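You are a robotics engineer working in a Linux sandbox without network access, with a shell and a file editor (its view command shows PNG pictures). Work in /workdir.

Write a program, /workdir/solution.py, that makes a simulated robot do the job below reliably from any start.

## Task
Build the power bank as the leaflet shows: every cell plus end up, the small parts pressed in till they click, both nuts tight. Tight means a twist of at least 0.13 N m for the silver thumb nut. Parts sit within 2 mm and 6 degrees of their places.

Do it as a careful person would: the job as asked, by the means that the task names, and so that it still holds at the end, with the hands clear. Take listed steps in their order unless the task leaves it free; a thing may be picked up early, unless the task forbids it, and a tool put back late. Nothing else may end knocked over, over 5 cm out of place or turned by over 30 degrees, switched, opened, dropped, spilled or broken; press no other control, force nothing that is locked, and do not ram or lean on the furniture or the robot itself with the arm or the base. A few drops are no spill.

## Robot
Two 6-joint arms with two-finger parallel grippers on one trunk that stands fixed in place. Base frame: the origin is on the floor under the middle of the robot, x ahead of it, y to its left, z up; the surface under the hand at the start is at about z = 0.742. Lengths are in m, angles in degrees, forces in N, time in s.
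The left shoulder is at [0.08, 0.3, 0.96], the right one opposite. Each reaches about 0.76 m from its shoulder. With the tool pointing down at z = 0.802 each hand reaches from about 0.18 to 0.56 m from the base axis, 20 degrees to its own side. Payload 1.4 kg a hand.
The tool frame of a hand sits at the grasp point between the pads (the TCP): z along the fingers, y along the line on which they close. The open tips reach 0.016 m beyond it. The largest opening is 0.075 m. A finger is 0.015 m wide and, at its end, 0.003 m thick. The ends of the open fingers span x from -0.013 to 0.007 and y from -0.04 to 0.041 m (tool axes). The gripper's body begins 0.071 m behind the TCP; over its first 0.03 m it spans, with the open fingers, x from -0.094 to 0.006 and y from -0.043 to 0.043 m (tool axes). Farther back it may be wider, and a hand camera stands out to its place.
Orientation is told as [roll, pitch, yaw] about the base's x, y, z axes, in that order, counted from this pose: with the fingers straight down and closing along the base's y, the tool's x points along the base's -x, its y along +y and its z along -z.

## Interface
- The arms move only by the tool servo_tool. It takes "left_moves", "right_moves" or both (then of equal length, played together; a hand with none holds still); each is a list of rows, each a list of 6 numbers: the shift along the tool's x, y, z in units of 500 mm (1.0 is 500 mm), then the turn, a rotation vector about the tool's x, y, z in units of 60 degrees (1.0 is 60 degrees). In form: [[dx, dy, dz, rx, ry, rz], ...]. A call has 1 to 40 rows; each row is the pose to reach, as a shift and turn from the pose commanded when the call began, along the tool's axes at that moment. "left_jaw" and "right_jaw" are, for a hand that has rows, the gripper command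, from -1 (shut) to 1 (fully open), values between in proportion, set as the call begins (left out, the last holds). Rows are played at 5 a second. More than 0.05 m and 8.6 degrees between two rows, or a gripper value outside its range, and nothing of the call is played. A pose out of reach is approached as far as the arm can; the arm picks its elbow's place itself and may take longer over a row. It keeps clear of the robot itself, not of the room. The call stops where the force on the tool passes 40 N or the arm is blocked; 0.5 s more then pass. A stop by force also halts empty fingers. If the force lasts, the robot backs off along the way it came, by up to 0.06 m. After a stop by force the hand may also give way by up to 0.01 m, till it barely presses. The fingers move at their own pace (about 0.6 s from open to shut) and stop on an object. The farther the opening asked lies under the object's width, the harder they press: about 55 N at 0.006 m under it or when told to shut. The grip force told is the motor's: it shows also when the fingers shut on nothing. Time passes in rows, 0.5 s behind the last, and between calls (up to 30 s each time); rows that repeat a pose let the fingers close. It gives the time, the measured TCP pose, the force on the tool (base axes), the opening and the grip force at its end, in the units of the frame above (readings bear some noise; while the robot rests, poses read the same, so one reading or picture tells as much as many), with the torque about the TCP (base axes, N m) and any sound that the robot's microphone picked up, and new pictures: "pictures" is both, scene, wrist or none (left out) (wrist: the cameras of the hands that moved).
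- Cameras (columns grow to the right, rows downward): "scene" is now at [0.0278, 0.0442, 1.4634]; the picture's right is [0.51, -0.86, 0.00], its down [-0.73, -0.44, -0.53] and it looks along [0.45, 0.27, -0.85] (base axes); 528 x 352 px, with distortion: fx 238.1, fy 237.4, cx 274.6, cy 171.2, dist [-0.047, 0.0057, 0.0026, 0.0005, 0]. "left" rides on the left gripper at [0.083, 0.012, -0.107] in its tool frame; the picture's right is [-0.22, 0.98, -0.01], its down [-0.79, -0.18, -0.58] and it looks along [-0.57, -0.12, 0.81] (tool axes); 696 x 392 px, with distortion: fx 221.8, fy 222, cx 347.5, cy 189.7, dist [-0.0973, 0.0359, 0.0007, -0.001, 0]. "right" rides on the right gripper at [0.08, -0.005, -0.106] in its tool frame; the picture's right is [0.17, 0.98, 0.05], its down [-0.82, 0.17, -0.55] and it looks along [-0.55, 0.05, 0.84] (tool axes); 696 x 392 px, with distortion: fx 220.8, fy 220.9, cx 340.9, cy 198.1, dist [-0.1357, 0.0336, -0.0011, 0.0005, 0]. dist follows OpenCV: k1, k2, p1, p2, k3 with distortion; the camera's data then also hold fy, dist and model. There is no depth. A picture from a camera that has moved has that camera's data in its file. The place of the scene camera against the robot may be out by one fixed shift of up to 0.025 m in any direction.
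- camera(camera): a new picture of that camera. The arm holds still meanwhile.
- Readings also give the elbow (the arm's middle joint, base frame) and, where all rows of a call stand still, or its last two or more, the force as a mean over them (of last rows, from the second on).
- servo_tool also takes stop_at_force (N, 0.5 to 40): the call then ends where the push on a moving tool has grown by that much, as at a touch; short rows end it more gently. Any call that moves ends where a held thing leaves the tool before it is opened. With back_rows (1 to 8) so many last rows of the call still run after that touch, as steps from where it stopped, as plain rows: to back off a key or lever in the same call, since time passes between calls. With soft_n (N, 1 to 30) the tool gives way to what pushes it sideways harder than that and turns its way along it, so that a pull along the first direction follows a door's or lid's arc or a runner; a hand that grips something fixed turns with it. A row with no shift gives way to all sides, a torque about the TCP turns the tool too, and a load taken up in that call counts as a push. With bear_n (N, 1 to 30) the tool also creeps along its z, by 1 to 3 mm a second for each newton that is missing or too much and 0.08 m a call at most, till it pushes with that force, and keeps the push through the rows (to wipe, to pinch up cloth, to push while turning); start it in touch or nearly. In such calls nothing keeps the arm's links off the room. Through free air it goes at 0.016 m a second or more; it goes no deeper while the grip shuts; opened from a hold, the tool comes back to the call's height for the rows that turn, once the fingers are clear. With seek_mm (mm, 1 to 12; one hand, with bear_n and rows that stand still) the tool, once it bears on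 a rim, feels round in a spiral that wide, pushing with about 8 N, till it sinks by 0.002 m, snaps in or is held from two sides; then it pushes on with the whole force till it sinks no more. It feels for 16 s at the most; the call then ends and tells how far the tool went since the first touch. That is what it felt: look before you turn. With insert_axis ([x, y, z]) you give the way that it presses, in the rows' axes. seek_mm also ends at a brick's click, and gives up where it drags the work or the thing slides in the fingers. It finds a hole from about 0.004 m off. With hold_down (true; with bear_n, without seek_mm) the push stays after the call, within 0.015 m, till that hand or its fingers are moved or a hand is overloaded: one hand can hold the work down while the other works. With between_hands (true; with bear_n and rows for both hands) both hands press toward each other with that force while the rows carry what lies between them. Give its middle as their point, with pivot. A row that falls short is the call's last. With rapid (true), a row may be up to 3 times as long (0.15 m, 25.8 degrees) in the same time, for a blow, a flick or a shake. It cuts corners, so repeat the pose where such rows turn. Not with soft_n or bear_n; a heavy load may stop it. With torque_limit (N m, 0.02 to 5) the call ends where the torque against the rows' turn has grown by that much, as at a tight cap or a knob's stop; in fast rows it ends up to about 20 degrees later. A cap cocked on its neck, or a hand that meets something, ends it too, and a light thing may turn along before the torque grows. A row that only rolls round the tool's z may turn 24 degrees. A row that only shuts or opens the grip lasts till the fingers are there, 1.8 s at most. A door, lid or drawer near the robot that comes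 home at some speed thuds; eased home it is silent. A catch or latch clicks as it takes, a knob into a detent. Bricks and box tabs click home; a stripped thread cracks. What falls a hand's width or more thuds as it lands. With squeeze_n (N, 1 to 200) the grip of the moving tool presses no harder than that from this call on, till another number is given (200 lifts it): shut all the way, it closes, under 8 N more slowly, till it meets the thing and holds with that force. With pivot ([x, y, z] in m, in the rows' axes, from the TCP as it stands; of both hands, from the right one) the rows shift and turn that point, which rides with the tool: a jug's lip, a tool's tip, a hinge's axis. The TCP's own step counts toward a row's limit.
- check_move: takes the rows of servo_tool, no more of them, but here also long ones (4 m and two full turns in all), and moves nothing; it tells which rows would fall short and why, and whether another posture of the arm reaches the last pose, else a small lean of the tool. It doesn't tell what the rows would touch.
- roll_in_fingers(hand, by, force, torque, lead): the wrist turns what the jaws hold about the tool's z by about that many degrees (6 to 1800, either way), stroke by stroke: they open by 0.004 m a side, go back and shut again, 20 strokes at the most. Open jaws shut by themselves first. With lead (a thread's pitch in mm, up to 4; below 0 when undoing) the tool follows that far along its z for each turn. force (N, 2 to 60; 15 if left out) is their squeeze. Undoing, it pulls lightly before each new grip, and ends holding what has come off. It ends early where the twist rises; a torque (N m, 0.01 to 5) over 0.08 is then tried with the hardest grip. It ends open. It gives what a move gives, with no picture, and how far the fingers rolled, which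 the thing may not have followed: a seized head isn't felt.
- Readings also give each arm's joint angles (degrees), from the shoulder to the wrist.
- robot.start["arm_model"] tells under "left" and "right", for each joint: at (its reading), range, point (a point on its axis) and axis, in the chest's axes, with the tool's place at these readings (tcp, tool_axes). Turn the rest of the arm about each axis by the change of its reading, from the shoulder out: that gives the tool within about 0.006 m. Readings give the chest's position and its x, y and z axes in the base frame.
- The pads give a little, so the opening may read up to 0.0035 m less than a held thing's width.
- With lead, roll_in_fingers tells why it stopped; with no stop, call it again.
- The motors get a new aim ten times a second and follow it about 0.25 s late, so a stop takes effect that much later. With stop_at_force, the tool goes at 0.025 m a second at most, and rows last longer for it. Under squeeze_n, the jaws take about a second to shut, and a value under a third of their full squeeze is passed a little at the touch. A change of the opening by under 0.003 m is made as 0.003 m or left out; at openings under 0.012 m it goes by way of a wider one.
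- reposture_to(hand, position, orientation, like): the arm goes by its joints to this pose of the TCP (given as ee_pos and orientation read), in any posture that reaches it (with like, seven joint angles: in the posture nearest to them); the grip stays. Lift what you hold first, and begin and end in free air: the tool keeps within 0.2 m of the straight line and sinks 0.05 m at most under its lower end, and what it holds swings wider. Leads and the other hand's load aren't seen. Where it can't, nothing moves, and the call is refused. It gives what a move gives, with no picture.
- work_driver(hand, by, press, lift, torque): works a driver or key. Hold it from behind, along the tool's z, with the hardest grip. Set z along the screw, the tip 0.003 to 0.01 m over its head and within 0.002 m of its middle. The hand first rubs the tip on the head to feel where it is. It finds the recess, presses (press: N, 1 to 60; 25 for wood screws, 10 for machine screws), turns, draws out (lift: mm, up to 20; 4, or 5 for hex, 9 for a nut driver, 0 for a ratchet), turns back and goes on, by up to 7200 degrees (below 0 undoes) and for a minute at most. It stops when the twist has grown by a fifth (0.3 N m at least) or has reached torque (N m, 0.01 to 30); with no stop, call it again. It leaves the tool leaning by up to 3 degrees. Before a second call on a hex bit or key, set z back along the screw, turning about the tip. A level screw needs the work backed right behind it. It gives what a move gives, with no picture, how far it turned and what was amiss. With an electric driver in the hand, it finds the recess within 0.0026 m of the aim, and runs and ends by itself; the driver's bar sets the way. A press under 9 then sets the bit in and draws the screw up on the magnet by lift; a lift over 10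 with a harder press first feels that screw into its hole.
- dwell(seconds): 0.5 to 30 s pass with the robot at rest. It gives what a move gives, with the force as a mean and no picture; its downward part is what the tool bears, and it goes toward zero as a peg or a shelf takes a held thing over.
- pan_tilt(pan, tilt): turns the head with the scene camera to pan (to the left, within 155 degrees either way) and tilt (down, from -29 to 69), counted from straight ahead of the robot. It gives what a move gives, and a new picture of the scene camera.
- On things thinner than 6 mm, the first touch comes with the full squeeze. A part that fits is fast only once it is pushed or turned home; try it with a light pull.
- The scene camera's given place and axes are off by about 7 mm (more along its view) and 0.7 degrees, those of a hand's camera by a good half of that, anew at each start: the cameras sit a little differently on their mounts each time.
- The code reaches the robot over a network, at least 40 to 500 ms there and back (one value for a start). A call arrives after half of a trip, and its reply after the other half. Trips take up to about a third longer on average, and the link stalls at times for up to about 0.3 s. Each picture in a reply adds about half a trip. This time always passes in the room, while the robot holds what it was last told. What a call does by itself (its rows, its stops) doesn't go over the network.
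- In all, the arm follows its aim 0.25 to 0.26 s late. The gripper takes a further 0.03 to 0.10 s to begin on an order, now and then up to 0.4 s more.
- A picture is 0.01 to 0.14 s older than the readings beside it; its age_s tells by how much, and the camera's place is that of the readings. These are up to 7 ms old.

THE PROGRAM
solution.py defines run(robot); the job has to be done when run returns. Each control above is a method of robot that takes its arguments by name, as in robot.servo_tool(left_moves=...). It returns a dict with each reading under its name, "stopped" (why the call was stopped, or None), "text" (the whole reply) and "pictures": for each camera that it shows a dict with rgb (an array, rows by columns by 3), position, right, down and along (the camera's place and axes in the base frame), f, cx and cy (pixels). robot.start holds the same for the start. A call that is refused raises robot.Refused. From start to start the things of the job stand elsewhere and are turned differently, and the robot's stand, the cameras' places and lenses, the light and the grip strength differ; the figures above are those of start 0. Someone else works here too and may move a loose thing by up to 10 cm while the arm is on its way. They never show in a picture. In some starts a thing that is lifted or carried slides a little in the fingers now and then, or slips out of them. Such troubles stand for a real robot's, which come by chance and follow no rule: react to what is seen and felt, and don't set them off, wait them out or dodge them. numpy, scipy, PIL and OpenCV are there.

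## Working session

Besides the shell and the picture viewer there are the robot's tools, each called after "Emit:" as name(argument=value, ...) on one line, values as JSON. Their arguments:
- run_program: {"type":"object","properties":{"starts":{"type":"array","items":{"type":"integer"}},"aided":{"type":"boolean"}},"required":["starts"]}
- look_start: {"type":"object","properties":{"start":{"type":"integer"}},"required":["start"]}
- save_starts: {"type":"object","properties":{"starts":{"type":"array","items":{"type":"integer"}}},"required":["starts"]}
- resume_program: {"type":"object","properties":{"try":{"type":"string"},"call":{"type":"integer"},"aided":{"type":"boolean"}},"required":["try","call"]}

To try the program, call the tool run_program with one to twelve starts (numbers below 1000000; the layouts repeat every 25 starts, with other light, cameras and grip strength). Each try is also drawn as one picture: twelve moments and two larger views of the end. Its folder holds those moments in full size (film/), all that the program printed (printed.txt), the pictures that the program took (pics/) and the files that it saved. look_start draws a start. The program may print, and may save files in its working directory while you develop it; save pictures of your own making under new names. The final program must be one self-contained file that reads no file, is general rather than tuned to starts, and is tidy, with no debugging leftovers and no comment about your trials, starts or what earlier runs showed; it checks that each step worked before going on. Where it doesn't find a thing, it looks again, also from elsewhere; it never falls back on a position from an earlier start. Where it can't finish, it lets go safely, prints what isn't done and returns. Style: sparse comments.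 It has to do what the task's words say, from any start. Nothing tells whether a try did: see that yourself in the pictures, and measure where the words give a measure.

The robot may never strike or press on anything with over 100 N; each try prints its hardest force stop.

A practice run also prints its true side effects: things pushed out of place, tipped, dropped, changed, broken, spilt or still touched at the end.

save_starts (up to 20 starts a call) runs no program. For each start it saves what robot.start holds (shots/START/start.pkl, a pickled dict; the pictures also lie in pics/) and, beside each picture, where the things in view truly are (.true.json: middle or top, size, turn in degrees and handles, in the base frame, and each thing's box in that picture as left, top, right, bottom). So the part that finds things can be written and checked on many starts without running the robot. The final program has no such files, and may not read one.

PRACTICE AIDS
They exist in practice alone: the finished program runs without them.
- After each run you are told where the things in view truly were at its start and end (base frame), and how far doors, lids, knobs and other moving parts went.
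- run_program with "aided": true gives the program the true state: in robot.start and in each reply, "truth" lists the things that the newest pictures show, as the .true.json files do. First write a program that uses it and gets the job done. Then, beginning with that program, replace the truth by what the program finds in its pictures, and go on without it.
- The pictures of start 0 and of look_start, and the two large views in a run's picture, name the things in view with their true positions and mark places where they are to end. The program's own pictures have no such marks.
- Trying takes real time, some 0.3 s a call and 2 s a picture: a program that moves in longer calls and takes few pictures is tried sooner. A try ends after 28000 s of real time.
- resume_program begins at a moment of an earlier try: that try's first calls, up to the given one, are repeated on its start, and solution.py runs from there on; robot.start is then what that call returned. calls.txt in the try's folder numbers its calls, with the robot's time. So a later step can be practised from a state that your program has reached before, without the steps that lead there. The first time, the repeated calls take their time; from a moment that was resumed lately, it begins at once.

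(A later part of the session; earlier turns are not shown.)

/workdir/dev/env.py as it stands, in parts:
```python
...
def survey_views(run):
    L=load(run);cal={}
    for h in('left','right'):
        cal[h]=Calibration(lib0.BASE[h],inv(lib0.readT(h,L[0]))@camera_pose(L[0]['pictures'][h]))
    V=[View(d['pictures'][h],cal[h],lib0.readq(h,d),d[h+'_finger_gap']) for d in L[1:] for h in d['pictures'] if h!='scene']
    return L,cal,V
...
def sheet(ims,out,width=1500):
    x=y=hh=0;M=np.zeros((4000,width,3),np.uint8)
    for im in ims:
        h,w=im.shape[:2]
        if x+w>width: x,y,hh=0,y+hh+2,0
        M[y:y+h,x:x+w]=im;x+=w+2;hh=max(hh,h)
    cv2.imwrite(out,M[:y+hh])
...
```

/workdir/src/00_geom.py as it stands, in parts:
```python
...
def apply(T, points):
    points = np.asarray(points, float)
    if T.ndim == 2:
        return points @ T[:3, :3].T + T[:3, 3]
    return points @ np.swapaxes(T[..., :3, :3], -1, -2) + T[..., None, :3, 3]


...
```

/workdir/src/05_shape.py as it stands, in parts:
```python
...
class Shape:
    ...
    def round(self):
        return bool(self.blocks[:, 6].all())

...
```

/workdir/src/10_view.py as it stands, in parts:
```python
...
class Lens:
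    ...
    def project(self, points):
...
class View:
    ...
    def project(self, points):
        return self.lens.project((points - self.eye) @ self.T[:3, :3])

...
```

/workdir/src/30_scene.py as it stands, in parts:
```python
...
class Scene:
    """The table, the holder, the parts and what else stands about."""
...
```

```bash
cd /workdir && cat src/25_fit.py src/30_scene.py src/40_arm.py
```

```text
# ---------------------------------------------------------------- fitting shapes to pictures

def nudges(twists):
    return pose(Rotation.from_rotvec(twists[:, 3:]).as_matrix(), twists[:, :3])


def blockers(view, thing, others):
    """The solids of all that may stand between the camera and the thing."""
    sight, planes = thing.middle - view.eye, [view.hands]
    for other in others:
        along = np.clip((other.middle - view.eye) @ sight / (sight @ sight), 0, 1)
        if other is not thing and norm(view.eye + along * sight - other.middle) < other.radius + along * thing.radius:
            planes.append(other.shape.planes(other.T) - [0, 0, 0, 0.3 * MM])
    return np.concatenate(planes)


def outline(view, thing, others):
    """The edge points that the view should show, in the thing's frame, with their directions and weights."""
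    edges = thing.shape.edges[thing.shape.edges[:, 7] > 0]
    points, tangents = edges[:, :3] * thing.shape.scale, edges[:, 3:6]
    eye = apply(inv(thing.T), view.eye)
    points = points + edges[:, 6:7] * thing.shape.scale * unit(np.cross(tangents, eye - points))
    world = apply(thing.T, points)
    k = np.flatnonzero((view.room(view.project(world)) > 2) & (abs((unit(eye - points) * tangents).sum(1)) < 0.97))
    planes = np.r_[thing.shape.planes(thing.T) - [0, 0, 0, 0.3 * MM], blockers(view, thing, others)]
    k = k[~hidden(view.eye, world[k], planes)]
    return points[k], tangents[k], edges[k, 7]


def across(view, T, points, tangents):
    uv = view.project(apply(T, points))
    along = unit(view.project(apply(T, points + 0.2 * MM * tangents)) - uv)
    return uv, along[..., ::-1] * [1, -1]


def edge_offsets(view, T, points, tangents, reach):
    """For each edge point: its pixel, the normal there, and how far along it the picture's edge lies."""
    uv, normals = across(view, T, points, tangents)
    along, steps = normals[:, ::-1] * [1, -1], np.arange(-reach - 1, reach + 1.1, 0.5)
    taps = uv[:, None, None] + steps[:, None, None] * normals[:, None, None] + [[-1], [0], [1]] * along[:, None, None]
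    colours = sample(view.tone, taps, cv2.INTER_CUBIC)
    profile = colours.mean(2)
    slope = norm(profile[:, 2:] - profile[:, :-2])
    before, peak, after, steps = slope[:, :-2], slope[:, 1:-1], slope[:, 2:], steps[2:-2]
    contrast = peak / (profile[:, 2:-2].mean(2) + 0.25)
    valid = (peak > before) & (peak >= after) & (contrast > 0.03)
    valid &= peak > 0.7 * norm(colours[:, 2:-2, 2] - colours[:, 2:-2, 0])
    # A picture's edge belongs to the nearest of the shape's edges.
    apart = points - points[:, None]
    lengthwise = (apart * tangents[:, None]).sum(-1)
    gaps = uv @ normals.T - (uv * normals).sum(1)
    beside = ((abs(uv @ along.T - (uv * along).sum(1)) < 2.5).T & (abs(normals @ normals.T) > 0.9)
              & (norm(apart) ** 2 - lengthwise ** 2 > (0.9 * MM) ** 2))
    left, right = (np.where(beside & (side * gaps.T > 0), side * gaps.T, 99).min(1, initial=99) for side in (-1, 1))
    merit = valid * contrast / (contrast + 0.1) * np.exp(-(steps / reach) ** 2)
    merit *= (steps > -left[:, None] / 2) & (steps < right[:, None] / 2)
    k = np.arange(len(uv)), merit.argmax(1)
    found = steps[k[1]] + 0.25 * (after[k] - before[k]) / np.maximum(2 * peak[k] - after[k] - before[k], 1e-6)
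    sureness = (merit[k] > 0) * contrast[k] / (contrast[k] + 0.06)
    return uv, normals, np.where(merit[k] > 0, found, 0), sureness, np.clip(np.minimum(left, right) / 2 - 0.8, 0.05, 1)


def fit(things, views, others=(), reaches=(3, 2, 1.5), loose_views=False, rescale=False):
    """Moves the things, and the views if they are loose, within their doubt till the edges agree."""
    bodies = list(things) + (list(views) if loose_views else [])
    starts, size = [body.T for body in bodies], 6 * len(bodies)
    prior = linalg.block_diag(*[np.linalg.inv(body.cov) for body in bodies], 1e3 if rescale else 1e14)
    for reach in reaches:
        groups = []
        for thing, view in itertools.product(things, views):
            points, tangents, weights = outline(view, thing, {*others, *things})
            if len(points) > 3:
                uv, normals, found, sureness, plain = edge_offsets(view, thing.T, points, tangents, reach)
                groups.append((thing, view, points / thing.shape.scale, uv + normals * found[:, None], normals,
                               weights * plain, sureness))
        for _ in range(3):
            H = prior.copy()
            g = prior @ np.r_[np.concatenate([offset(start, body.T) for start, body in zip(starts, bodies)]), 0]
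            tally = {thing: np.array([0, 1e-9]) for thing in things}
            for thing, view, points, goals, normals, weights, sureness in groups:
                world = apply(thing.T, points * thing.shape.scale)
                error = ((view.project(world) - goals) * normals).sum(1)
                pull = (view.slopes(world, MM * np.eye(3)) @ normals[..., None])[..., 0] / MM
                J = np.zeros((len(error), size + 1))
                J[:, -1] = (pull * (world - thing.T[:3, 3])).sum(1)
                for body, sign in ((thing, 1), (view, -1))[:1 + loose_views]:
                    own, k = sign * pull @ body.T[:3, :3], 6 * bodies.index(body)
                    J[:, k:k + 6] = np.c_[own, np.cross(apply(inv(body.T), world), own)]
                w = weights * sureness / (1 + (3 * error / reach) ** 2)
                w /= 0.25 ** 2 * (1 + w.sum() / 40)
                H, g = H + (J.T * w) @ J, g + (J.T * w) @ error
                tally[thing] += (weights * (sureness > 0) * (abs(error) < 0.8)).sum(), weights.sum()
            step = -np.linalg.solve(H, g)
            for body, twist in zip(bodies, step[:size].reshape(-1, 6)):
                body.T = body.T @ nudge(twist)
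            for shape in {thing.shape for thing in things} if rescale else ():
                shape.scale *= 1 + step[-1]
    for k, thing in enumerate(things):
        thing.agreement, thing.seen = tally[thing][0] / tally[thing][1], tally[thing][1]
        thing.scatter = np.sqrt(np.diag(np.linalg.inv(H))[6 * k:6 * k + 6])


def likeness(thing, views, others):
    """A function that rates poses near the thing's present one by edges and colours."""
    sights = []
    for view in views:
        planes, spots = blockers(view, thing, others), {}
        for colour, points in thing.shape.spots_seen(thing.T, view.eye).items():
            world = apply(thing.T, points)
            shown = (view.room(view.project(world)) > 0) & ~hidden(view.eye, world, planes)
            if shown.any():
                spots[colour] = points[shown]
        points, tangents, weights = outline(view, thing, others)
        few = np.s_[::len(points) // 90 + 1]
        sights.append((view, points[few], tangents[few], weights[few], spots))

    def rate(poses, slack):
        edges, colours, counts = np.zeros(len(poses)), np.zeros(len(poses)), np.array([8.0, 1.0])
        for view, points, tangents, weights, spots in sights:
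            uv, normals = across(view, poses, points, tangents)
            x, y = normals[..., 0], normals[..., 1]
            field = sample(view.edge_field(slack * view.lens.f[0] / norm(thing.middle - view.eye)), uv)
            edges += np.clip(field[..., 0] * (x * x - y * y) + field[..., 1] * 2 * x * y, 0, 1) @ weights
            counts[0] += weights.sum()
            for colour, points in spots.items():
                colours += view.shows(colour, view.project(apply(poses, points))).sum(1)
                counts[1] += len(points)
        return edges / counts[0] * (0.25 + 0.75 * colours / counts[1])

    return rate


def search(thing, views, others=(), count=200):
    """Finds the best pose within the thing's doubt, from coarse to fine, and returns its rating."""
    rate, root = likeness(thing, views, others), np.linalg.cholesky(thing.cov)
    slack = max(norm(root[:3]).max(), 0.7 * thing.radius * norm(root[3:]).max())
    best, spread = np.zeros((1, 6)), 1.0
    while True:
        trials = np.r_[best, best[RANDOM.integers(len(best), size=count)] + spread * RANDOM.normal(size=(count, 6))]
        ratings = rate(thing.T @ nudges(trials @ root.T), 0.6 * slack * spread)
        best = trials[np.argsort(0.003 * norm(trials) ** 2 - ratings)[:count // 20]]
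        spread *= 0.55
        if slack * spread < 0.3 * MM:
            break
    thing.T = thing.T @ nudge(root @ best[0])
    return rate(thing.T[None], 0)[0]


def best_views(views, thing, count):
    box = apply(thing.T, corners(*thing.shape.bounds()))
    worth = np.array([(view.room(view.project(box)) > 0).mean() ** 2 * view.lens.f[0] / norm(view.eye - thing.middle)
                      for view in views])
    ways, chosen = unit(np.array([view.eye for view in views]) - thing.middle), []
    while len(chosen) < count and worth.max() > 0:
        chosen.append(views[worth.argmax()])
        worth = worth * np.minimum(norm(ways - ways[worth.argmax()]) / 0.6, 1) ** 0.3
    return chosen


# ---------------------------------------------------------------- finding things

def table_tilt(points):
    """The rotation that makes the flat patches near each other lie level."""
    steps = (points[:, None] - points).reshape(-1, 3)
    steps, slope = steps[(norm(steps) < 0.12) & (abs(steps[:, 2]) < 4 * MM)], np.zeros(2)
    for tolerance in np.geomspace(2 * MM, 0.4 * MM, 40):
        weighted = steps[:, :2] * np.exp(-((steps[:, 2] - steps[:, :2] @ slope) / tolerance) ** 2 / 2)[:, None]
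        slope = np.linalg.solve(weighted.T @ steps[:, :2], weighted.T @ steps[:, 2])
    return Rotation.from_rotvec([-slope[1], slope[0], 0]).as_matrix()


def leaning_boards(points, level):
    """The leaflets, as solid slabs fitted to the landmarks above the table."""
    points, boards = points[points[:, 2] > level + 0.035], []
    while len(points) > 30 and len(boards) < 2:
        a, b, c = points[RANDOM.integers(len(points), size=(3, 400))]
        normals = unit(np.cross(b - a, c - a))
        near = (abs(points @ normals.T - (a * normals).sum(1)) < 3 * MM) & (abs(abs(normals[:, 2]) - 0.5) < 0.3)
        on = near[:, near.sum(0).argmax()]
        if on.sum() < 25:
            break
        on &= norm(points - np.median(points[on], axis=0)) < 0.3
        middle = points[on].mean(0)
        normal = np.linalg.svd(points[on] - middle, full_matrices=False)[2][2]
        normal = normal * np.sign(normal[2])
        side = unit(np.cross(UP, normal))
        T = pose(np.c_[side, np.cross(normal, side), normal], middle)
        left, right = np.percentile((points[on] - middle) @ side, (0.5, 99.5)) / MM
        boards.append(Thing(Shape("leaflet").solid(-250, 0, right - left + 50, 440, ((left + right) / 2, 0)), T))
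        points = points[boards[-1].shape.distance(T, points) > 0.03]
    return boards


class Mosaic:
    """How well the views agree on a colour, at each place over the table."""

    PITCH = 2.5 * MM

    def __init__(self, views, low, high):
        self.views, self.layers, self.maps = views, {}, {}
        self.grid = np.stack(np.meshgrid(*(np.arange(a, b, self.PITCH) for a, b in zip(low, high))), -1)

    def colour(self, colour, z):
        z = round(z / (4 * MM)) * 4 * MM
        if (colour, z) not in self.maps:
            coarse = self.grid[::4, ::4] + 1.5 * self.PITCH
            points = np.dstack([coarse, np.full(coarse.shape[:2], z)])
            votes, total = 0, 4.0
            for view in self.views:
                uv, weight = (cv2.resize(a.astype("f"), None, fx=4, fy=4)[:len(self.grid), :self.grid.shape[1]]
                              for a in (view.project(points), norm(points - view.eye) ** -2))
                weight *= view.room(uv) > 0
                votes, total = votes + weight * view.shows(colour, uv), total + weight
            self.maps[colour, z] = np.pad(votes / total, 50)
        return self.maps[colour, z]

    def share(self, colour, points):
        rows, columns = self.grid.shape[:2]
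        cells = (points[:, :2] / self.PITCH).round().astype(int) + 50
        return sum(self.colour(colour, z)[v:v + rows, u:u + columns] for (u, v), z in zip(cells, points[:, 2])) / len(points)

    def candidates(self, shape, rests, count):
        """The likeliest poses of the shape, which lies as in one of the rests, turned about the vertical."""
        best, which, poses = np.zeros(self.grid.shape[:2], "f"), np.zeros(self.grid.shape[:2], int), []
        for rest in rests:
            spots = shape.spots_seen(rest, rest[:3, 3] + UP)
            box = apply(rest, corners(*shape.bounds()))
            ring = box.mean(0) + (np.ptp(box, axis=0) / 2 + [4 * MM, 4 * MM, 0]) * (compass(8).round() + UP)
            turns = 1 if shape.round and abs(rest[2, 2]) > 0.9 else 16 if norm(np.ptp(box, axis=0)) < 0.06 else 36
            for angle in np.arange(turns if spots else 0) * 2 * np.pi / turns:
                T = spin(2, angle) @ rest
                shares = [self.share(colour, apply(T, points)) + 0.1 for colour, points in spots.items()]
                score = np.prod(shares, axis=0) ** (1 / len(shares)) - 0.1
                score *= 1 - 0.8 * self.share(next(iter(spots)), ring @ rot(2, angle).T)
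                which[score > best], best = len(poses), np.maximum(best, score)
                poses.append(T)
        smooth = cv2.GaussianBlur(best, (0, 0), 0.7)
        v, u = np.nonzero((smooth == cv2.dilate(smooth, np.ones((9, 9)))) & (smooth > max(0.08, 0.3 * smooth.max())))
        return [shift(*self.grid[v[k], u[k]]) @ poses[which[v[k], u[k]]] for k in np.argsort(-smooth[v, u])[:count]]


def resting(shape, R, z):
    box = corners(*shape.bounds()) @ R.T
    return pose(R, (*-box.mean(0)[:2], z - box[:, 2].min()))


class Scene:
    """The table, the holder, the parts and what else stands about."""

    AREA = (0.2, -0.65), (0.85, 0.8)

    def __init__(self, views):
        self.views, self.shapes, self.things = list(views), make_shapes(), []
        self.level, self.landmarks = rough_alignment(views), Landmarks()
        self.add_landmarks(views, UP, self.level + np.arange(-0.02, 0.036, 0.002))
        stand = about(np.array([0.5, 0, self.level]), table_tilt(self.landmarks.points))
        self.landmarks = Landmarks()
        for view in views:
            view.T, view.calibration.stand = stand @ view.T, stand
            view.mask_hand(2)
        self.add_landmarks(views, UP, self.level + np.arange(-0.02, 0.036, 0.002))
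        facing = rot(2, -12 * DEG) @ rot(1, -55 * DEG) @ UP
        self.add_landmarks(views, facing, facing @ [0.75, 0, self.level] + np.arange(-0.15, 0.15, 0.003))
        self.boards = leaning_boards(self.landmarks.points, self.level)
        balance_white(views, self.level)

    def add_landmarks(self, views, normal, depths):
        for view in views:
            nearest = sorted(self.views, key=lambda other: norm(other.eye - view.eye))
            self.landmarks.extend(view, nearest[1:11], normal, depths)
        for _ in range(2):
            self.landmarks.refine(self.views)

    def named(self, name):
        return [thing for thing in self.things if thing.shape.name == name]

    def is_free(self, thing):
        room = min(np.subtract(*thing.shape.bounds()[::-1])) / 2 - 3 * MM
        return all(other.shape.distance(other.T, thing.middle) > room and norm(other.middle - thing.middle) > 8 * MM
                   for other in self.things + self.boards)

    def find(self, mosaic, name, count, rests, height):
        found = []
        for T in mosaic.candidates(self.shapes[name], rests, 40):
            thing = Thing(self.shapes[name], T)
            views = best_views(mosaic.views, thing, 7)
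            if views and self.is_free(thing) and len(found) < count + 5:
                search(thing.doubt(3, height, 1 if thing.radius > 0.02 else 6, 7), views, self.things)
                fit([thing.doubt(3, 3, 4, 4)], views, self.things)
                thing.rating = likeness(thing, views, self.things)(thing.T[None], 0)[0]
                found.append(thing)
        trace(name, [round(float(t.rating), 2) for t in found])
        for thing in sorted(found, key=lambda thing: -thing.rating):
            if count and thing.rating > 0.35 and self.is_free(thing):
                self.things.append(thing)
                count -= 1

    def find_holder(self, mosaic):
        shape, best = self.shapes["holder"], (0.35, None, None)
        rests = [shift(z=self.level + z) for z in np.arange(-12, 12, 4) * MM]
        for T, scale in itertools.product(mosaic.candidates(shape, rests, 2), (0.95 * MM, MM, 1.05 * MM)):
            shape.scale, thing = scale, Thing(shape, T)
            views = best_views(mosaic.views, thing, 6)
            best = max(best, (search(thing.doubt(3, 4, 0.3, 4), views), thing, scale), key=lambda item: item[0])
        trace("holder", best)
        if best[1] is None:
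            raise Trouble("the cell holder is not to be seen")
        _, self.holder, shape.scale = best
        self.things.append(self.holder)
        self.measure([self.holder])

    def measure(self, things):
        fit([thing.doubt(3, 3, 0.2, 3) for thing in things], best_views(self.views, self.holder, 14), self.things,
            (3, 2, 2, 1.5), rescale=True)
        for shape in self.shapes.values():
            shape.scale = self.holder.shape.scale
        self.level = self.holder.T[2, 3] - 8 * self.holder.shape.scale

    def find_parts(self, mosaic):
        lifts = {"contact plate": 11.5, "top plate": 11.5, "charge board": 11.5, "lamp chip": 11.5, "sleeve": 0, "rack": 0}
        for name, count in {"rack": 1, **PARTS}.items():
            rest = resting(self.shapes[name], np.eye(3), self.level + lifts.get(name, 2.5) * MM)
            self.find(mosaic, name, count - len(self.named(name)), [rest], 2.5)


# ---------------------------------------------------------------- moving an arm

SHOULDER_ONLY, WRIST_ONLY = np.eye(6)[1], np.arange(6) > 2


class Arm:
    """An arm driven joint by joint. Its angles are true ones, unless they are called readings."""

    STICTION = DEG * np.array([0.4, 1.0, -0.9, 0.65, 0.6, 0.55])
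    DRAG = DEG * np.array([0.25, 0.9, 0.5, 0.5, 0.45, 0.38])
    STIFFNESS = np.array([75, 70, 70, 15, 10, 10])

    def __init__(self, robot, side):
        self.robot, self.side, self.outward = robot, side, 1 if side == "left" else -1
        self.base = np.array([0.06, 0.3 * self.outward, 0.96])
        self.read(robot.start)
        self.command, self.aim = self.read_pose, self.reading
        self.calibration = Calibration(self.base, inv(self.read_pose) @ camera_pose(robot.start["pictures"][side]))
        self.bias, self.residual = DEG * np.array([0, -0.25, 0, 0, 0, 0]), np.eye(4)
        self.held, self.grip, self.heard = None, None, ""

    def read(self, reply):
        angles, s = DEG * np.array(reply[self.side + "_joint angles"]), -self.outward
        self.reading = (angles[[0, 1, 3, 4, 5, 6]] - [0, 0, 0, 0, np.pi / 2, 0]) * [s, 1, 1, 1, s, s]
        R = Rotation.from_euler("xyz", reply[self.side + "_orientation"], degrees=True).as_matrix()
        self.read_pose = pose(R * [-1, 1, -1], reply[self.side + "_ee_pos"])
        self.gap = reply[self.side + "_finger_gap"]
        self.force, self.torque = np.array(reply[self.side + "_force"]), np.array(reply[self.side + "_ft_torque"])

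    @property
    def q(self):
        return self.reading + self.calibration.error(self.reading)

    @property
    def tool(self):
        return self.tool_at(self.q)

    def tool_at(self, q):
        return self.calibration.stand @ forward(self.base, q) @ self.residual

    def joints(self, T):
        return inverse(self.base, inv(self.calibration.stand) @ T @ inv(self.residual))

    def room(self, q):
        return np.minimum(joint_room(q), joint_room(q - self.calibration.values[:6]))

    def aim_for(self, q):
        return q - self.calibration.error(q - self.calibration.values[:6]) + self.bias

    def displaced(self, q, step):
        """The joints after a shift of the tool, which leans where it would be out of reach otherwise."""
        goal = shift(*step) @ self.tool_at(q)
        level = np.cross(unit(goal[:3, 3] - self.base), UP)
        for lean, inward in sorted(itertools.product(range(0, 45, 3), range(0, 60, 5)), key=lambda a: a[0] + a[1]):
            T = shift(*np.cross(level, UP) * inward * MM) @ about(goal[:3, 3], cv2.Rodrigues(level * lean * DEG)[0]) @ goal
            if self.room(self.joints(T)) >= min(self.room(q), 2 * DEG):
                return self.joints(T)
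        return q - SHOULDER_ONLY * step[2] / norm(goal[:2, 3] - self.base[:2])

    def play(self, aims, gap=None, **options):
        """Sends the motors through the given aims; returns why that was cut short, if it was."""
        steps = [(self.aim, self.command)]
        for aim in aims:
            start, move = steps[-1][0], offset(steps[-1][1], forward(self.base, aim))
            count = int(max(norm(move[:3]) / 0.028, norm(move[3:]) / (6 * DEG), abs(aim - start).max() / (4 * DEG))) + 1
            steps += [(a, forward(self.base, a)) for a in np.linspace(start, aim, count + 1)[1:]]
        if gap is not None:
            options[self.side + "_jaw"] = float(np.clip(gap / 0.0375 - 1, -1, 1))
        for k in range(1, len(steps), 40):
            rows = [(offset(self.command, T) / np.repeat([0.5, 60 * DEG], 3)).tolist() for _, T in steps[k:k + 40]]
            reply = self.robot.servo_tool(**{self.side + "_moves": rows}, **options)
            self.aim, self.command = steps[k:k + 40][-1]
            self.read(reply)
            self.heard += reply["text"].lower()
            if reply["stopped"]:
                trace("STOP", reply["stopped"])
                self.aim = self.reading + self.bias
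                self.command = forward(self.base, self.aim)
                return reply["stopped"]
        return None

    def trail(self, path):
        """Aims that lead the joints along the path in spite of their friction."""
        path = np.array([self.q, *path])
        leads = self.DRAG * np.tanh((path[1:] - path[np.maximum(np.arange(len(path) - 1) - 4, 0)]) / (0.3 * DEG))
        return [self.aim_for(q) + lead for q, lead in zip(path[1:], leads)]

    def shiver(self, aim, joints=1.0, size=2.2, count=14):
        """A fading shiver, which leaves sticky joints at their aim."""
        return [aim + k * self.STICTION * joints for k in np.linspace(size, 0.6, count) * (-1) ** np.arange(count)] + [aim]

    def picture(self):
        picture = self.robot.camera(camera=self.side)["pictures"][self.side]
        return View(picture, self.calibration, self.reading, self.gap)
```

```bash
cd /workdir && cat solution.py dev/env.py dev/t1.py dev/rec.py
```

```text
import sys; sys.path.insert(0,'/workdir/dev')
from env import *
import env
from rec import Rec
env.trace=lambda *a:0
SURVEY=[(55,.30,5,0,.93),(45,.46,30,-20,.96),(22,.50,25,-60,.91),(10,.42,-10,-95,.91),(20,.33,0,0,.98),(0,.36,10,50,.90),(-8,.46,15,85,.91),(-20,.45,25,35,.96),(0,.52,40,10,.91),(8,.40,25,-10,.90)]
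def run(robot):
    robot=Rec(robot);arms=[Arm(robot,s) for s in('left','right')];V=[]
    def park(a): a.play([a.aim_for(a.joints(pose(tool_axes(a.outward*55*DEG,10*DEG),[0.2,a.outward*0.5,1.0])))])
    for a in arms: park(a)
    centre=np.array([0.52,0.03,0])
    for a in arms:
        s=a.outward;bear=np.arctan2(*(centre-a.base)[1::-1])
        for out,r,tilt,yaw,z in SURVEY:
            b=s*min(s*bear+out*DEG,40*DEG);q=a.joints(pose(tool_axes(b+s*yaw*DEG,tilt*DEG),[a.base[0]+r*np.cos(b),a.base[1]+r*np.sin(b),z]))
            if a.room(q)<3*DEG: print('room',out,a.room(q))
            a.play([a.aim_for(q)]*3,gap=0);V.append(a.picture())
        park(a)
    sc=Scene(V);a=arms[1];T=pose(tool_axes(0,25*DEG),[0.45,-0.04,0.86]);q0=a.joints(T);aim=a.aim_for(q0);a.play([aim-SHOULDER_ONLY*0.2,aim]+a.shiver(aim));Z=rot(2,q0[0])
    for size,count,m in((2.2,14,1.),(3,30,1.),(2.2,14,WRIST_ONLY),(3,30,WRIST_ONLY),(0,0,0)):
        o=[]
        for k in range(10):
            if count: d=RANDOM.normal(0,.2*DEG,6)*m;a.play(a.shiver(aim+d,m,size,count)+[aim+d]*2)
            else: d=0;a.play([aim+SHOULDER_ONLY*DEG*(0.8+0.3*(k+t)) for t in(0,.3,.6,1,1,1)])
            v=a.picture();v.mask_hand(2);sc.landmarks.place(v);o.append(np.r_[(a.joints(v.tool)-q0-d)/DEG,(v.tool-a.tool_at(q0+d))[:3,3]@Z/MM,v.support])
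        o=np.array(o);print(size,count,o.mean(0),'\n',o.std(0))
    print(o.T[[0,1,7]],np.sqrt(np.diag(v.cov))/np.repeat([MM,DEG],3))
import sys,glob,time,pickle,os
os.environ['OMP_NUM_THREADS']=os.environ['OPENBLAS_NUM_THREADS']='1'
sys.path.insert(0,'/workdir/dev');sys.path.insert(0,'/workdir')
def trace(*a): print(*a)
for _f in sorted(glob.glob('/workdir/src/*.py')): exec(compile(open(_f).read(),_f,'exec'))
np.set_printoptions(precision=2,suppress=True,linewidth=200)
from data import load,gn,scatter
import lib0
def survey_views(run):
    L=load(run);cal={}
    for h in('left','right'):
        cal[h]=Calibration(lib0.BASE[h],inv(lib0.readT(h,L[0]))@camera_pose(L[0]['pictures'][h]))
    V=[View(d['pictures'][h],cal[h],lib0.readq(h,d),d[h+'_finger_gap']) for d in L[1:] for h in d['pictures'] if h!='scene']
    return L,cal,V
def dense(s):
    L,cal,V=survey_views(f'/workdir/runs/{s}');f=f'/workdir/runs/{s}/dense.pkl'
    if not os.path.exists(f):
        z=rough_alignment([v for v in V if v.eye[2]>0.95][::2])
        for v in V: v.T=v.calibration.camera(v.q)[0]
        M=Landmarks()
        for rnd in range(2):
            for i,v in enumerate(V[rnd::2]):
                O=sorted(V,key=lambda o:norm(o.eye-v.eye))[1:16]
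                M.extend(v,O,UP,z+np.arange(-0.02,0.03,0.002))
                if rnd:
                    n=rot(2,-6*DEG)@rot(1,-58*DEG)@UP;M.extend(v,O,n,n@[0.72,0,z]+np.arange(-0.08,0.08,0.003))
            M.refine(V);M.refine(V)
        pickle.dump(([v.T for v in V],{h:cal[h].values for h in cal}),open(f,'wb'))
    Ts,vals=pickle.load(open(f,'rb'))
    for v,T in zip(V,Ts): v.T=T
    for h in cal: cal[h].values=vals[h]
    return L,cal,V
def ortho(V,T,w,h,res,n=12,minc=0.4,gamma=1.0):
    """median picture of the plane z=0 of frame T; x right, y up"""
    gx,gy=np.meshgrid(np.arange(-w/2,w/2,res),np.arange(h/2,-h/2,-res));G=apply(T,np.stack([gx,gy,0*gx],-1));c=T[:3,3]
    sc=[(unit(v.eye-c)@T[:3,2])/norm(v.eye-c)*((v.room(v.project(G[::20,::20]))>0).mean()>0.9)*(unit(v.eye-c)@T[:3,2]>minc) for v in V]
    S=[]
    for i in np.argsort(sc)[::-1][:n]:
        if sc[i]<=0 and S: break
        v=V[i];uv=v.project(G);a=sample(v.rgb,uv,cv2.INTER_CUBIC).astype('f')*(150/np.median(v.rgb[v.free>0][::20],0));a[v.room(uv)==0]=np.nan;S.append(a)
    return (255*np.clip(np.nan_to_num(np.nanmean(S,0))/255,0,1)**gamma).astype(np.uint8)[...,::-1].copy()
def ticks(im,res,step=5):
    H,W=im.shape[:2]
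    for k in range(-40,41):
        d=k*step*MM/res;l=9 if k%2==0 else 4
        for a,b in(((W/2+d,0),(W/2+d,l)),((W/2+d,H),(W/2+d,H-l)),((0,H/2+d),(l,H/2+d)),((W,H/2+d),(W-l,H/2+d))): cv2.line(im,tuple(int(round(x)) for x in a),tuple(int(round(x)) for x in b),(0,0,255) if k==0 else (0,255,255))
    return im
def sheet(ims,out,width=1500):
    x=y=hh=0;M=np.zeros((4000,width,3),np.uint8)
    for im in ims:
        h,w=im.shape[:2]
        if x+w>width: x,y,hh=0,y+hh+2,0
        M[y:y+h,x:x+w]=im;x+=w+2;hh=max(hh,h)
    cv2.imwrite(out,M[:y+hh])
def lookat(v,c,w,h,res,gamma=0.7,im=None):
    """re-projects a view onto an upright virtual camera looking at c; returns picture and projector"""
    z=unit(np.array(c)-v.eye);x=unit(np.cross(z,UP));y=np.cross(z,x);d=norm(c-v.eye)
    gx,gy=np.meshgrid(np.arange(-w/2,w/2,res),np.arange(-h/2,h/2,res));uv=v.project(c+gx[...,None]*x+gy[...,None]*y)
    a=sample(v.rgb,uv,cv2.INTER_CUBIC).astype('f')*(150/np.median(v.rgb[v.free>0][::20],0));a[((uv<0)|(uv>v.lens.size)).any(-1)]=0
    def pr(P):
        Q=np.asarray(P)-v.eye;return (np.stack([Q@x,Q@y],-1)*d/(Q@z)[...,None]+[w/2,h/2])/res
    return (255*np.clip(a/255,0,1)**gamma).astype(np.uint8)[...,::-1].copy(),pr
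NAMES={'black top plate':'top plate','blue charge board':'charge board','green round cell':'green cell','pink round cell':'pink cell','silver thumb nut':'nut','square lamp chip':'lamp chip','teal case sleeve':'sleeve','white port block':'port block','yellow contact plate':'contact plate','white lamp dome':'dome','red push button':'button'}
def show(v,things,others=(),px=240,gamma=0.7,w=None,c=None,aspect=0.8):
    t=things[0];w=w or 2.3*t.radius;im,pr=lookat(v,t.middle if c is None else c,w,w*aspect,w/px,gamma)
    for t,col in zip(things,[(0,0,255),(0,255,0),(255,0,255)]*9):
        for u in pr(apply(t.T,outline(v,t,{*others,*things})[0])):
            if 0<=u[0]<im.shape[1]-1 and 0<=u[1]<im.shape[0]-1: im[int(u[1]):int(u[1])+2,int(u[0]):int(u[0])+2]=col
    return im
def measure(pairs,others):
    """pairs: (thing, views); prints corrections of each rim and line"""
    sh=pairs[0][0].shape;E=sh.edges.copy();ids={t:i for i,t in enumerate(dict.fromkeys(sh.tags))};sh.edges[:,7]=np.where(E[:,7]>0,[ids[t]+1 for t in sh.tags],0);R={}
    for thing,views in pairs:
        for v in views:
            P,Tn,W=outline(v,thing,others)
            if len(P)<4: continue
            uv,n,f,su,pl=edge_offsets(v,thing.T,P,Tn,2.5);pull=(v.slopes(apply(thing.T,P),sh.scale*thing.T[:3,:3].T)@n[...,None])[...,0]
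            for t,i in ids.items():
                k=W==i+1;p=P[k]/sh.scale
                if t[0]=='rim': o=np.cross(Tn[k],UP);J=np.c_[pull[k],(pull[k]*o)[:,:2]/2]
                else: o=unit(np.cross(Tn[k],np.cross(p-t[1:4],Tn[k])))*(t[7]>0);J=np.c_[pull[k],(pull[k]*o).sum(1)/2,0*f[k]]
                R.setdefault(t,[]).append(np.c_[J,f[k],(su*pl)[k],pl[k]])
    sh.edges=E
    for t,a in R.items():
        a=np.concatenate(a);x=np.zeros(5)
        if a[:,6].sum()<5: continue
        for it in range(15): r=a[:,5]-a[:,:5]@x;w=a[:,6]/(1+(r/0.4)**2);x=np.linalg.solve((a[:,:5].T*w)@a[:,:5]+0.3*np.eye(5),(a[:,:5].T*w)@a[:,5])
        print(' ',t[0],*[f'{z:g}' for z in t[1:]],'|',*[f'{z:.1f}' for z in x],'ok %.2f'%(a[abs(r)<.5,6].sum()/a[:,7].sum()))
def compare(sc,truth):
    """rigidly aligns truth to the found things; prints misses"""
    A=[(NAMES[t['name']],np.array(t['centre']),t) for t in truth if t['name'] in NAMES];X=np.eye(4)
    for tol in(0.05,0.02,0.008,0.005):
        P=[]
        for n,c,t in A:
            m=min(sc.named(n),key=lambda a:norm(a.middle-apply(X,c)),default=None);P.append((c,m.middle if m else c+1,m))
        a,b=np.array([p[0] for p in P]),np.array([p[1] for p in P]);k=norm(apply(X,a)-b)<tol
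        R=Rotation.align_vectors(b[k]-b[k].mean(0),a[k]-a[k].mean(0))[0].as_matrix();X=pose(R,b[k].mean(0)-R@a[k].mean(0))
    e=(b-apply(X,a))/MM;z0=min(t['foot_top_z'][0] for t in truth);sz=[t['size'][0] for t in truth if t['name']=='black top plate']
    bad=[(n,np.round(d).tolist()) for (n,c,t),d in zip(A,e) if norm(d)>3.5]+[(n,'yaw') for (n,c,t),p in zip(A,P) if p[2] and n in('top plate','contact plate','charge board') and abs(wrap(heading(p[2].T)-t['yaw']*DEG))>0.1]
    print('  tilt',X[:2,2]/DEG,'level %.1f'%((sc.level-apply(X,[*sc.holder.T[:2,3],z0])[2])/MM),'size %.1f'%(116*sc.holder.shape.scale/MM),sz,'rms',e[k].std(0),'BAD',bad,'missing',[n for n,c in {'rack':1,**PARTS}.items() if len(sc.named(n))<c])
    return X
from env import *
import env
from tab import things
if len(sys.argv)>2: env.trace=lambda *a:0
for s in map(int,sys.argv[1:]):
    L,cal,V=survey_views(f'/workdir/runs/010_start{s}');t=time.time()
    sc=Scene(V);t1=time.time();M=Mosaic(V,*sc.AREA);sc.find_holder(M);sc.find_parts(M);print(s,round(t1-t),round(time.time()-t1),[(round(b.shape.blocks[0,3]*2),(b.T[:3,2]).round(2).tolist()) for b in sc.boards],[(t,round(float(t.rating),2)) for t in sc.things if t.rating<0.5]);compare(sc,things(s))
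sheet([show(best_views(V,t,1)[0],[t],sc.things,450 if t.radius>0.1 else 140) for t in sc.things],'v/a.png')
import json,os
class Rec:
    """logs every call of the robot"""
    def __init__(s,robot):
        s._r=robot;s.start=robot.start;s.Refused=robot.Refused;s._f=open('log.jsonl','w');s.n=0;s.truth=robot.start.get('truth');s.tag=''
        s._note('start',{},robot.start)
    def _note(s,name,kw,r):
        d={k:v for k,v in r.items() if k not in('pictures','arm_model')};d.update(call=name,n=s.n,kw=kw,pics=list(r.get('pictures') or []),tag=s.tag)
        if r.get('truth'): s.truth=r['truth']
        s._f.write(json.dumps(d,default=lambda a:a.tolist())+'\n');s._f.flush()
    def __getattr__(s,name):
        f=getattr(s._r,name)
        def g(**kw):
            r=f(**kw);s.n+=1;s._note(name,kw,r);return r
        return g
```

Emit:
look_start(start=7)

```text
time: 0.0
left_ee_pos: [0.243, 0.4848, 0.984]
left_orientation: [0.8, 0.2, 0.2]
left_force: [0.0, 0.0, 0.8]
left_ft_torque: [-0.02, 0.0, -0.01]
left_finger_gap: 0.075
left_gripper_force: 0.1
left_joint angles: [-38.8, 4.2, 0.0, 99.4, 76.1, 90.7, -38.6]
left_elbow: [0.0909, 0.3248, 1.223]
right_ee_pos: [0.3191, -0.0967, 0.9631]
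right_orientation: [0.8, -0.1, 0.2]
right_force: [0.2, -0.4, -0.6]
right_ft_torque: [0.02, 0.0, -0.02]
right_finger_gap: 0.075
right_gripper_force: 0.1
right_joint angles: [33.6, 20.0, 0.0, 84.8, 74.6, 89.4, 33.4]
right_elbow: [0.152, -0.2391, 1.2082]
chest position: [-0.0001, 0.0001, 0.9602]
chest axes: [[1.0, 0.0, 0.0], [0.0, 1.0, 0.0], [0.0, 0.0, 1.0]]
head pan, tilt: [7.9, 59.4]
pictures: runs/015_start7/pics/000_scene.png, runs/015_start7/pics/000_right.png, runs/015_start7/pics/000_left.png
```

```bash
cd /workdir; cat dev/survey_old.py dev/data.py tab.py mont.py; ls runs | tail -30; ls runs/014_start2; cat runs/014_start2/calls.txt | head -20
```

```text
import sys; sys.path.insert(0,'/workdir/dev')
exec(open('/workdir/src/00_geom.py').read())
from rec import Rec
import lib0,sfm
SURVEY=[(55,.30,5,0,75),(45,.46,30,-20,50),(22,.50,25,-60,25),(10,.42,-10,-95,75),(20,.33,0,0,50),(0,.36,10,50,25),(-8,.46,15,85,75),(-20,.45,25,35,50),(0,.52,40,10,75),(8,.40,25,-10,25)]
def run(robot):
    robot=Rec(robot)
    class B(lib0.Bot):
        def __init__(s): s.r=robot;s.last=robot.start;s.cmd={h:lib0.readT(h,s.last) for h in lib0.BASE};s.n=0
        def note(s,*a): pass
    b=B();d=DEG*np.array([0.4,1.0,-0.9,0.65,0.6,0.55])
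    park={h:pose(tool_axes(s*55*DEG,10*DEG),[0.2,s*0.5,1.0]) for h,s in(('left',1),('right',-1))}
    for h in park: b.go(h,park[h])
    p=b.call('camera',camera='scene')['pictures']['scene'];c=p['rgb'].astype(float)+4;c/=np.median(c[100:250,150:380].reshape(-1,3),0)
    def where(m):
        v,u=np.nonzero(m);n=sfm.undist(p,np.c_[u,v]);T=sfm.camT(p);r=np.c_[n,np.ones(len(n))]@T[:3,:3].T;P=T[:3,3]+r*(0.75-T[2,3])/r[:,2:]
        return np.median(P,0)
    mat=where((c[...,2]>1.6*c[...,0])&(c[...,2]>0.5));a=np.arctan2(mat[1],mat[0])*0.6
    centre=mat+0.2*np.array([-np.sin(a),np.cos(a),0]);print(mat,centre)
    for h,s in(('left',1),('right',-1)):
        base=lib0.BASE[h];bear=np.arctan2(*(centre-base)[1::-1])
        for out,r,tilt,yaw,gap in SURVEY:
            a=s*min(s*bear+out*DEG,40*DEG);T=pose(tool_axes(a+s*yaw*DEG,tilt*DEG),[base[0]+r*np.cos(a),base[1]+r*np.sin(a),0.925])
            while inverse(base,T)[1]<5*DEG: T[:2,3]-=0.01*np.array([np.cos(a),np.sin(a)]);print('in',out)
            q=inverse(base,T)[0]
            b.go(h,T,hold=0,**{h+'_jaw':gap/37.5-1});b.play(h,[forward(base,q+k*d) for k in np.linspace(2,0,10)*(-1)**np.arange(10)],pictures='wrist')
        b.go(h,park[h])
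import json,glob,cv2,numpy as np
def load(run,pics=True):
    L=[json.loads(l) for l in open(f'{run}/log.jsonl')]
    files={c:sorted(glob.glob(f'{run}/pics/*_{c}.png'),key=lambda f:int(f.split('/')[-1].split('_')[0])) for c in('left','right','scene')}
    k={c:0 for c in files}
    prev={}
    for d in L:
        for a in prev:
            if a.startswith(('left_','right_')): d.setdefault(a,prev[a])
        prev=d
        d['pictures']={}
        for c in d['pics']:
            f=files[c][k[c]];k[c]+=1
            p=json.load(open(f[:-4]+'.json'));p={a:(np.array(b) if isinstance(b,list) else b) for a,b in p.items()};p['file']=f
            if pics: p['rgb']=cv2.imread(f)[...,::-1].copy()
            d['pictures'][c]=p
    return L
def gn(f,x,it=5,c=2.0,eps=1e-6):
    x=np.array(x,float)
    for k in range(it):
        r=f(x);J=np.array([(f(x+eps*e)-r)/eps for e in np.eye(len(x))]).T
        w=1/np.sqrt(1+(r/c)**2) if k>1 and c else np.ones(len(r))
        x=x-np.linalg.lstsq(J*w[:,None],r*w,rcond=None)[0]
    return x
def scatter(panels,out,cols=6,w=300,h=220):
    M=np.full((h*((len(panels)+cols-1)//cols),w*cols,3),255,np.uint8)
    for k,(name,x,y) in enumerate(panels):
        im=M[k//cols*h:(k//cols+1)*h,k%cols*w:(k%cols+1)*w];x=np.array(x);y=np.array(y);lo,hi=np.percentile(y,[2,98]);lo,hi=lo-(hi-lo)*.2,hi+(hi-lo)*.2
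        for i,(a,b) in enumerate(zip(x,y)): cv2.circle(im,(int(8+(a-x.min())/(np.ptp(x)+1e-9)*(w-16)),int(h-8-(b-lo)/(hi-lo+1e-9)*(h-30))),2,(200,0,0),-1)
        cv2.putText(im,f'{name} x[{x.min():.2f},{x.max():.2f}] y[{lo:.2f},{hi:.2f}]',(2,12),0,0.4,(0,0,0));cv2.rectangle(im,(0,0),(w,h),(0,0,0))
    cv2.imwrite(out,M)
import json,glob,sys
def things(s):
    out={}
    for f in glob.glob(f'shots/{s}/pics/*.true.json'):
        for t in json.load(open(f))['things']:
            out[(t['name'],tuple(t['centre']))]=t
    return sorted(out.values(),key=lambda t:t['name'])
if __name__=='__main__':
    from collections import defaultdict
    D=defaultdict(list)
    for s in range(25):
        for t in things(s): D[t['name']].append((s,t))
    for n,l in D.items():
        print('==',n,len(l), set(k for s,t in l for k in t))
        if 'cell' in n:
            print(' lying',[(s,t['centre'],t['tilt']) for s,t in l if t['tilt']>0]); print(set(tuple(t['size']) for s,t in l)); continue
        print('; '.join(f"{s}:{t['centre'][0]*1000:.0f},{t['centre'][1]*1000:.0f} y{t['yaw']:.0f}"+(f" T{t['tilt']}" if t['tilt'] else '') for s,t in l))
        print(sorted(set(tuple(int(round(x*1000)) for x in t['size']) for s,t in l)))
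import sys,cv2,numpy as np
# usage: mont.py out scale cols [-r] files...
out=sys.argv[1];sc=float(sys.argv[2]);cols=int(sys.argv[3]);fs=sys.argv[4:]
rot=False;crop=None
while fs[0].startswith('-'):
    if fs[0]=='-r': rot=True
    elif fs[0].startswith('-c'): crop=[int(x) for x in fs[0][2:].split(',')]
    fs=fs[1:]
ims=[]
for f in fs:
    im=cv2.imread(f)
    if crop: im=im[crop[1]:crop[3],crop[0]:crop[2]]
    if rot: im=np.ascontiguousarray(im[::-1,::-1])
    im=cv2.resize(im,None,fx=sc,fy=sc,interpolation=cv2.INTER_CUBIC if sc>1 else cv2.INTER_AREA)
    cv2.putText(im,f.split('/')[-1][:-4],(3,14),0,0.5,(0,255,255),1)
    ims.append(im)
H=max(i.shape[0] for i in ims);W=max(i.shape[1] for i in ims)
rows=(len(ims)+cols-1)//cols
M=np.zeros((H*rows,W*cols,3),np.uint8)
for k,i in enumerate(ims): M[k//cols*H:k//cols*H+i.shape[0],k%cols*W:k%cols*W+i.shape[1]]=i
cv2.imwrite(out,M)
002_start1
004_start3
006_start2
007_start2
007_start24
008_start2
009_start2
010_start0
010_start1
010_start10
010_start11
010_start2
010_start3
010_start4
010_start5
010_start6
010_start7
010_start8
010_start9
011_start2
011_start3
012_start2
013_start2
014_start2
015_start7
calls.txt
film
film.png
log.jsonl
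pics
printed.txt
solution.py
1 3.8 s servo_tool
2 6.5 s servo_tool
3 9.1 s servo_tool
4 9.2 s camera
5 11.7 s servo_tool
6 11.9 s camera
7 15.2 s servo_tool
8 15.3 s camera
9 18.4 s servo_tool
10 18.6 s camera
11 24.1 s servo_tool
12 24.2 s camera
13 27.7 s servo_tool
14 27.8 s camera
15 30.9 s servo_tool
16 31.1 s camera
17 34.8 s servo_tool
18 34.9 s camera
19 37.9 s servo_tool
20 38.0 s camera
```

View /workdir/runs/015_start7/pics/000_scene.png

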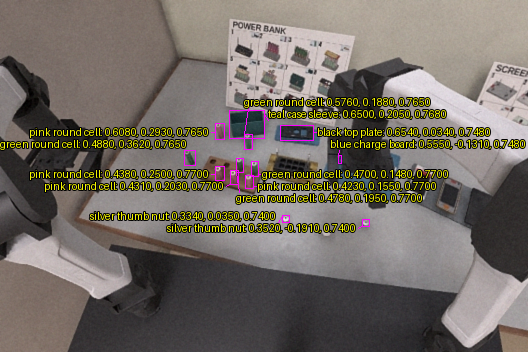

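View /workdir/runs/014_start2/film.png

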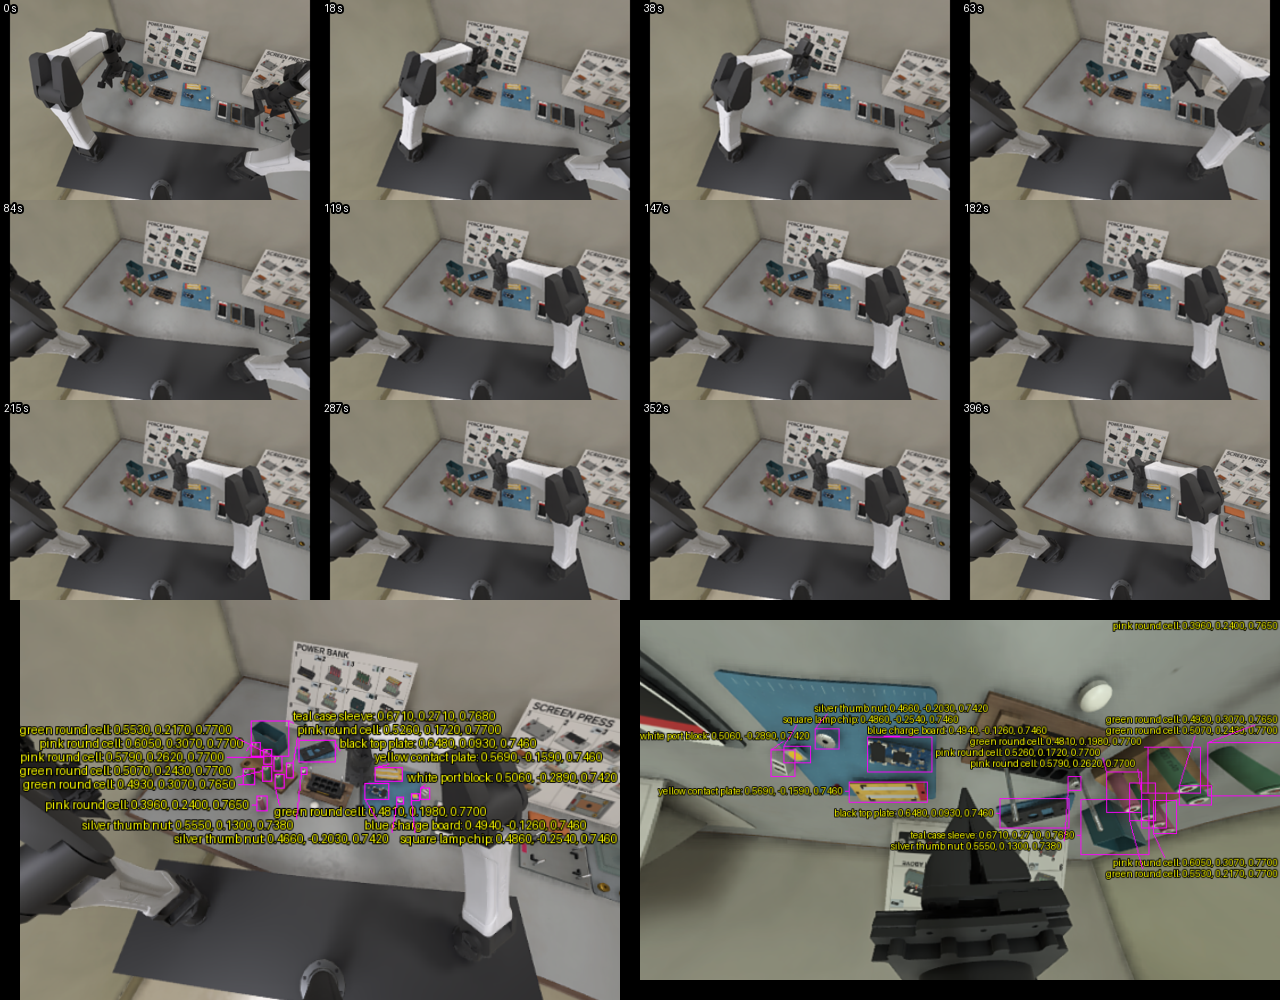

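```bash
cd /workdir && cat > dev/t4.py <<'E'
from env import *
import env
env.trace=lambda *a:0
ims=[]
for s in (7,8,4):
    L,cal,V=survey_views(f'/workdir/runs/010_start{s}');sc=Scene(V)
    for h,c in cal.items():
        print(s,h,c.values[18:21]/MM,np.sqrt(np.diag(c.cov))[18:21]/MM,c.values[21:]/DEG,V[0 if h=='left' else -1].lens.f)
        vs=[v for v in V if v.calibration is c]
        for v in [v for v in vs if v.gap<0.03][1:2]:
            P=np.array([[x,sd*(v.gap/2+t),z] for sd in(-1,1) for z,a,b,th in FINGER[:3] for x in(a,b) for t in(0,th)])
            uv=v.project(apply(v.tool,P));c0=v.project(apply(v.tool,[0,0,0.005])).round().astype(int);k=v.lens.f[0]/221;w,hh=int(40*k),int(26*k);z=480/(2*w)
            im=cv2.resize((255*(v.rgb[c0[1]-hh:c0[1]+hh,c0[0]-w:c0[0]+w,::-1]/255)**0.5).astype(np.uint8),None,fx=z,fy=z,interpolation=cv2.INTER_CUBIC)
            for u in (uv-c0+[w,hh]+.5)*z: cv2.circle(im,(int(u[0]),int(u[1])),2,(0,0,255),-1)
            ims.append(im)
sheet(ims,'v/a.png')
E
rm -f v/a.png; python dev/t4.py
```

```text
7 left [-1.78  6.33 -2.72] [0.57 0.59 0.47] [-0.42 -0.01  0.01] [202.9 203.4]
7 right [ 0.27 -1.17 -6.15] [0.6  0.57 0.46] [-0.16  0.   -0.02] [213.6 213.6]
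8 left [1.11 7.57 2.26] [0.56 0.59 0.47] [0.3  0.14 0.07] [230.6 230.3]
8 right [ 3.11 -1.85  1.62] [0.58 0.54 0.49] [-0.18 -0.03 -0.07] [208.3 208.7]
4 left [ 1.42  1.26 -5.42] [0.62 0.56 0.45] [-0.45  0.3   0.18] [209.7 210. ]
4 right [ 4.82  4.36 -0.13] [0.58 0.61 0.45] [-0.04  0.09  0.  ] [217.7 217.5]
```

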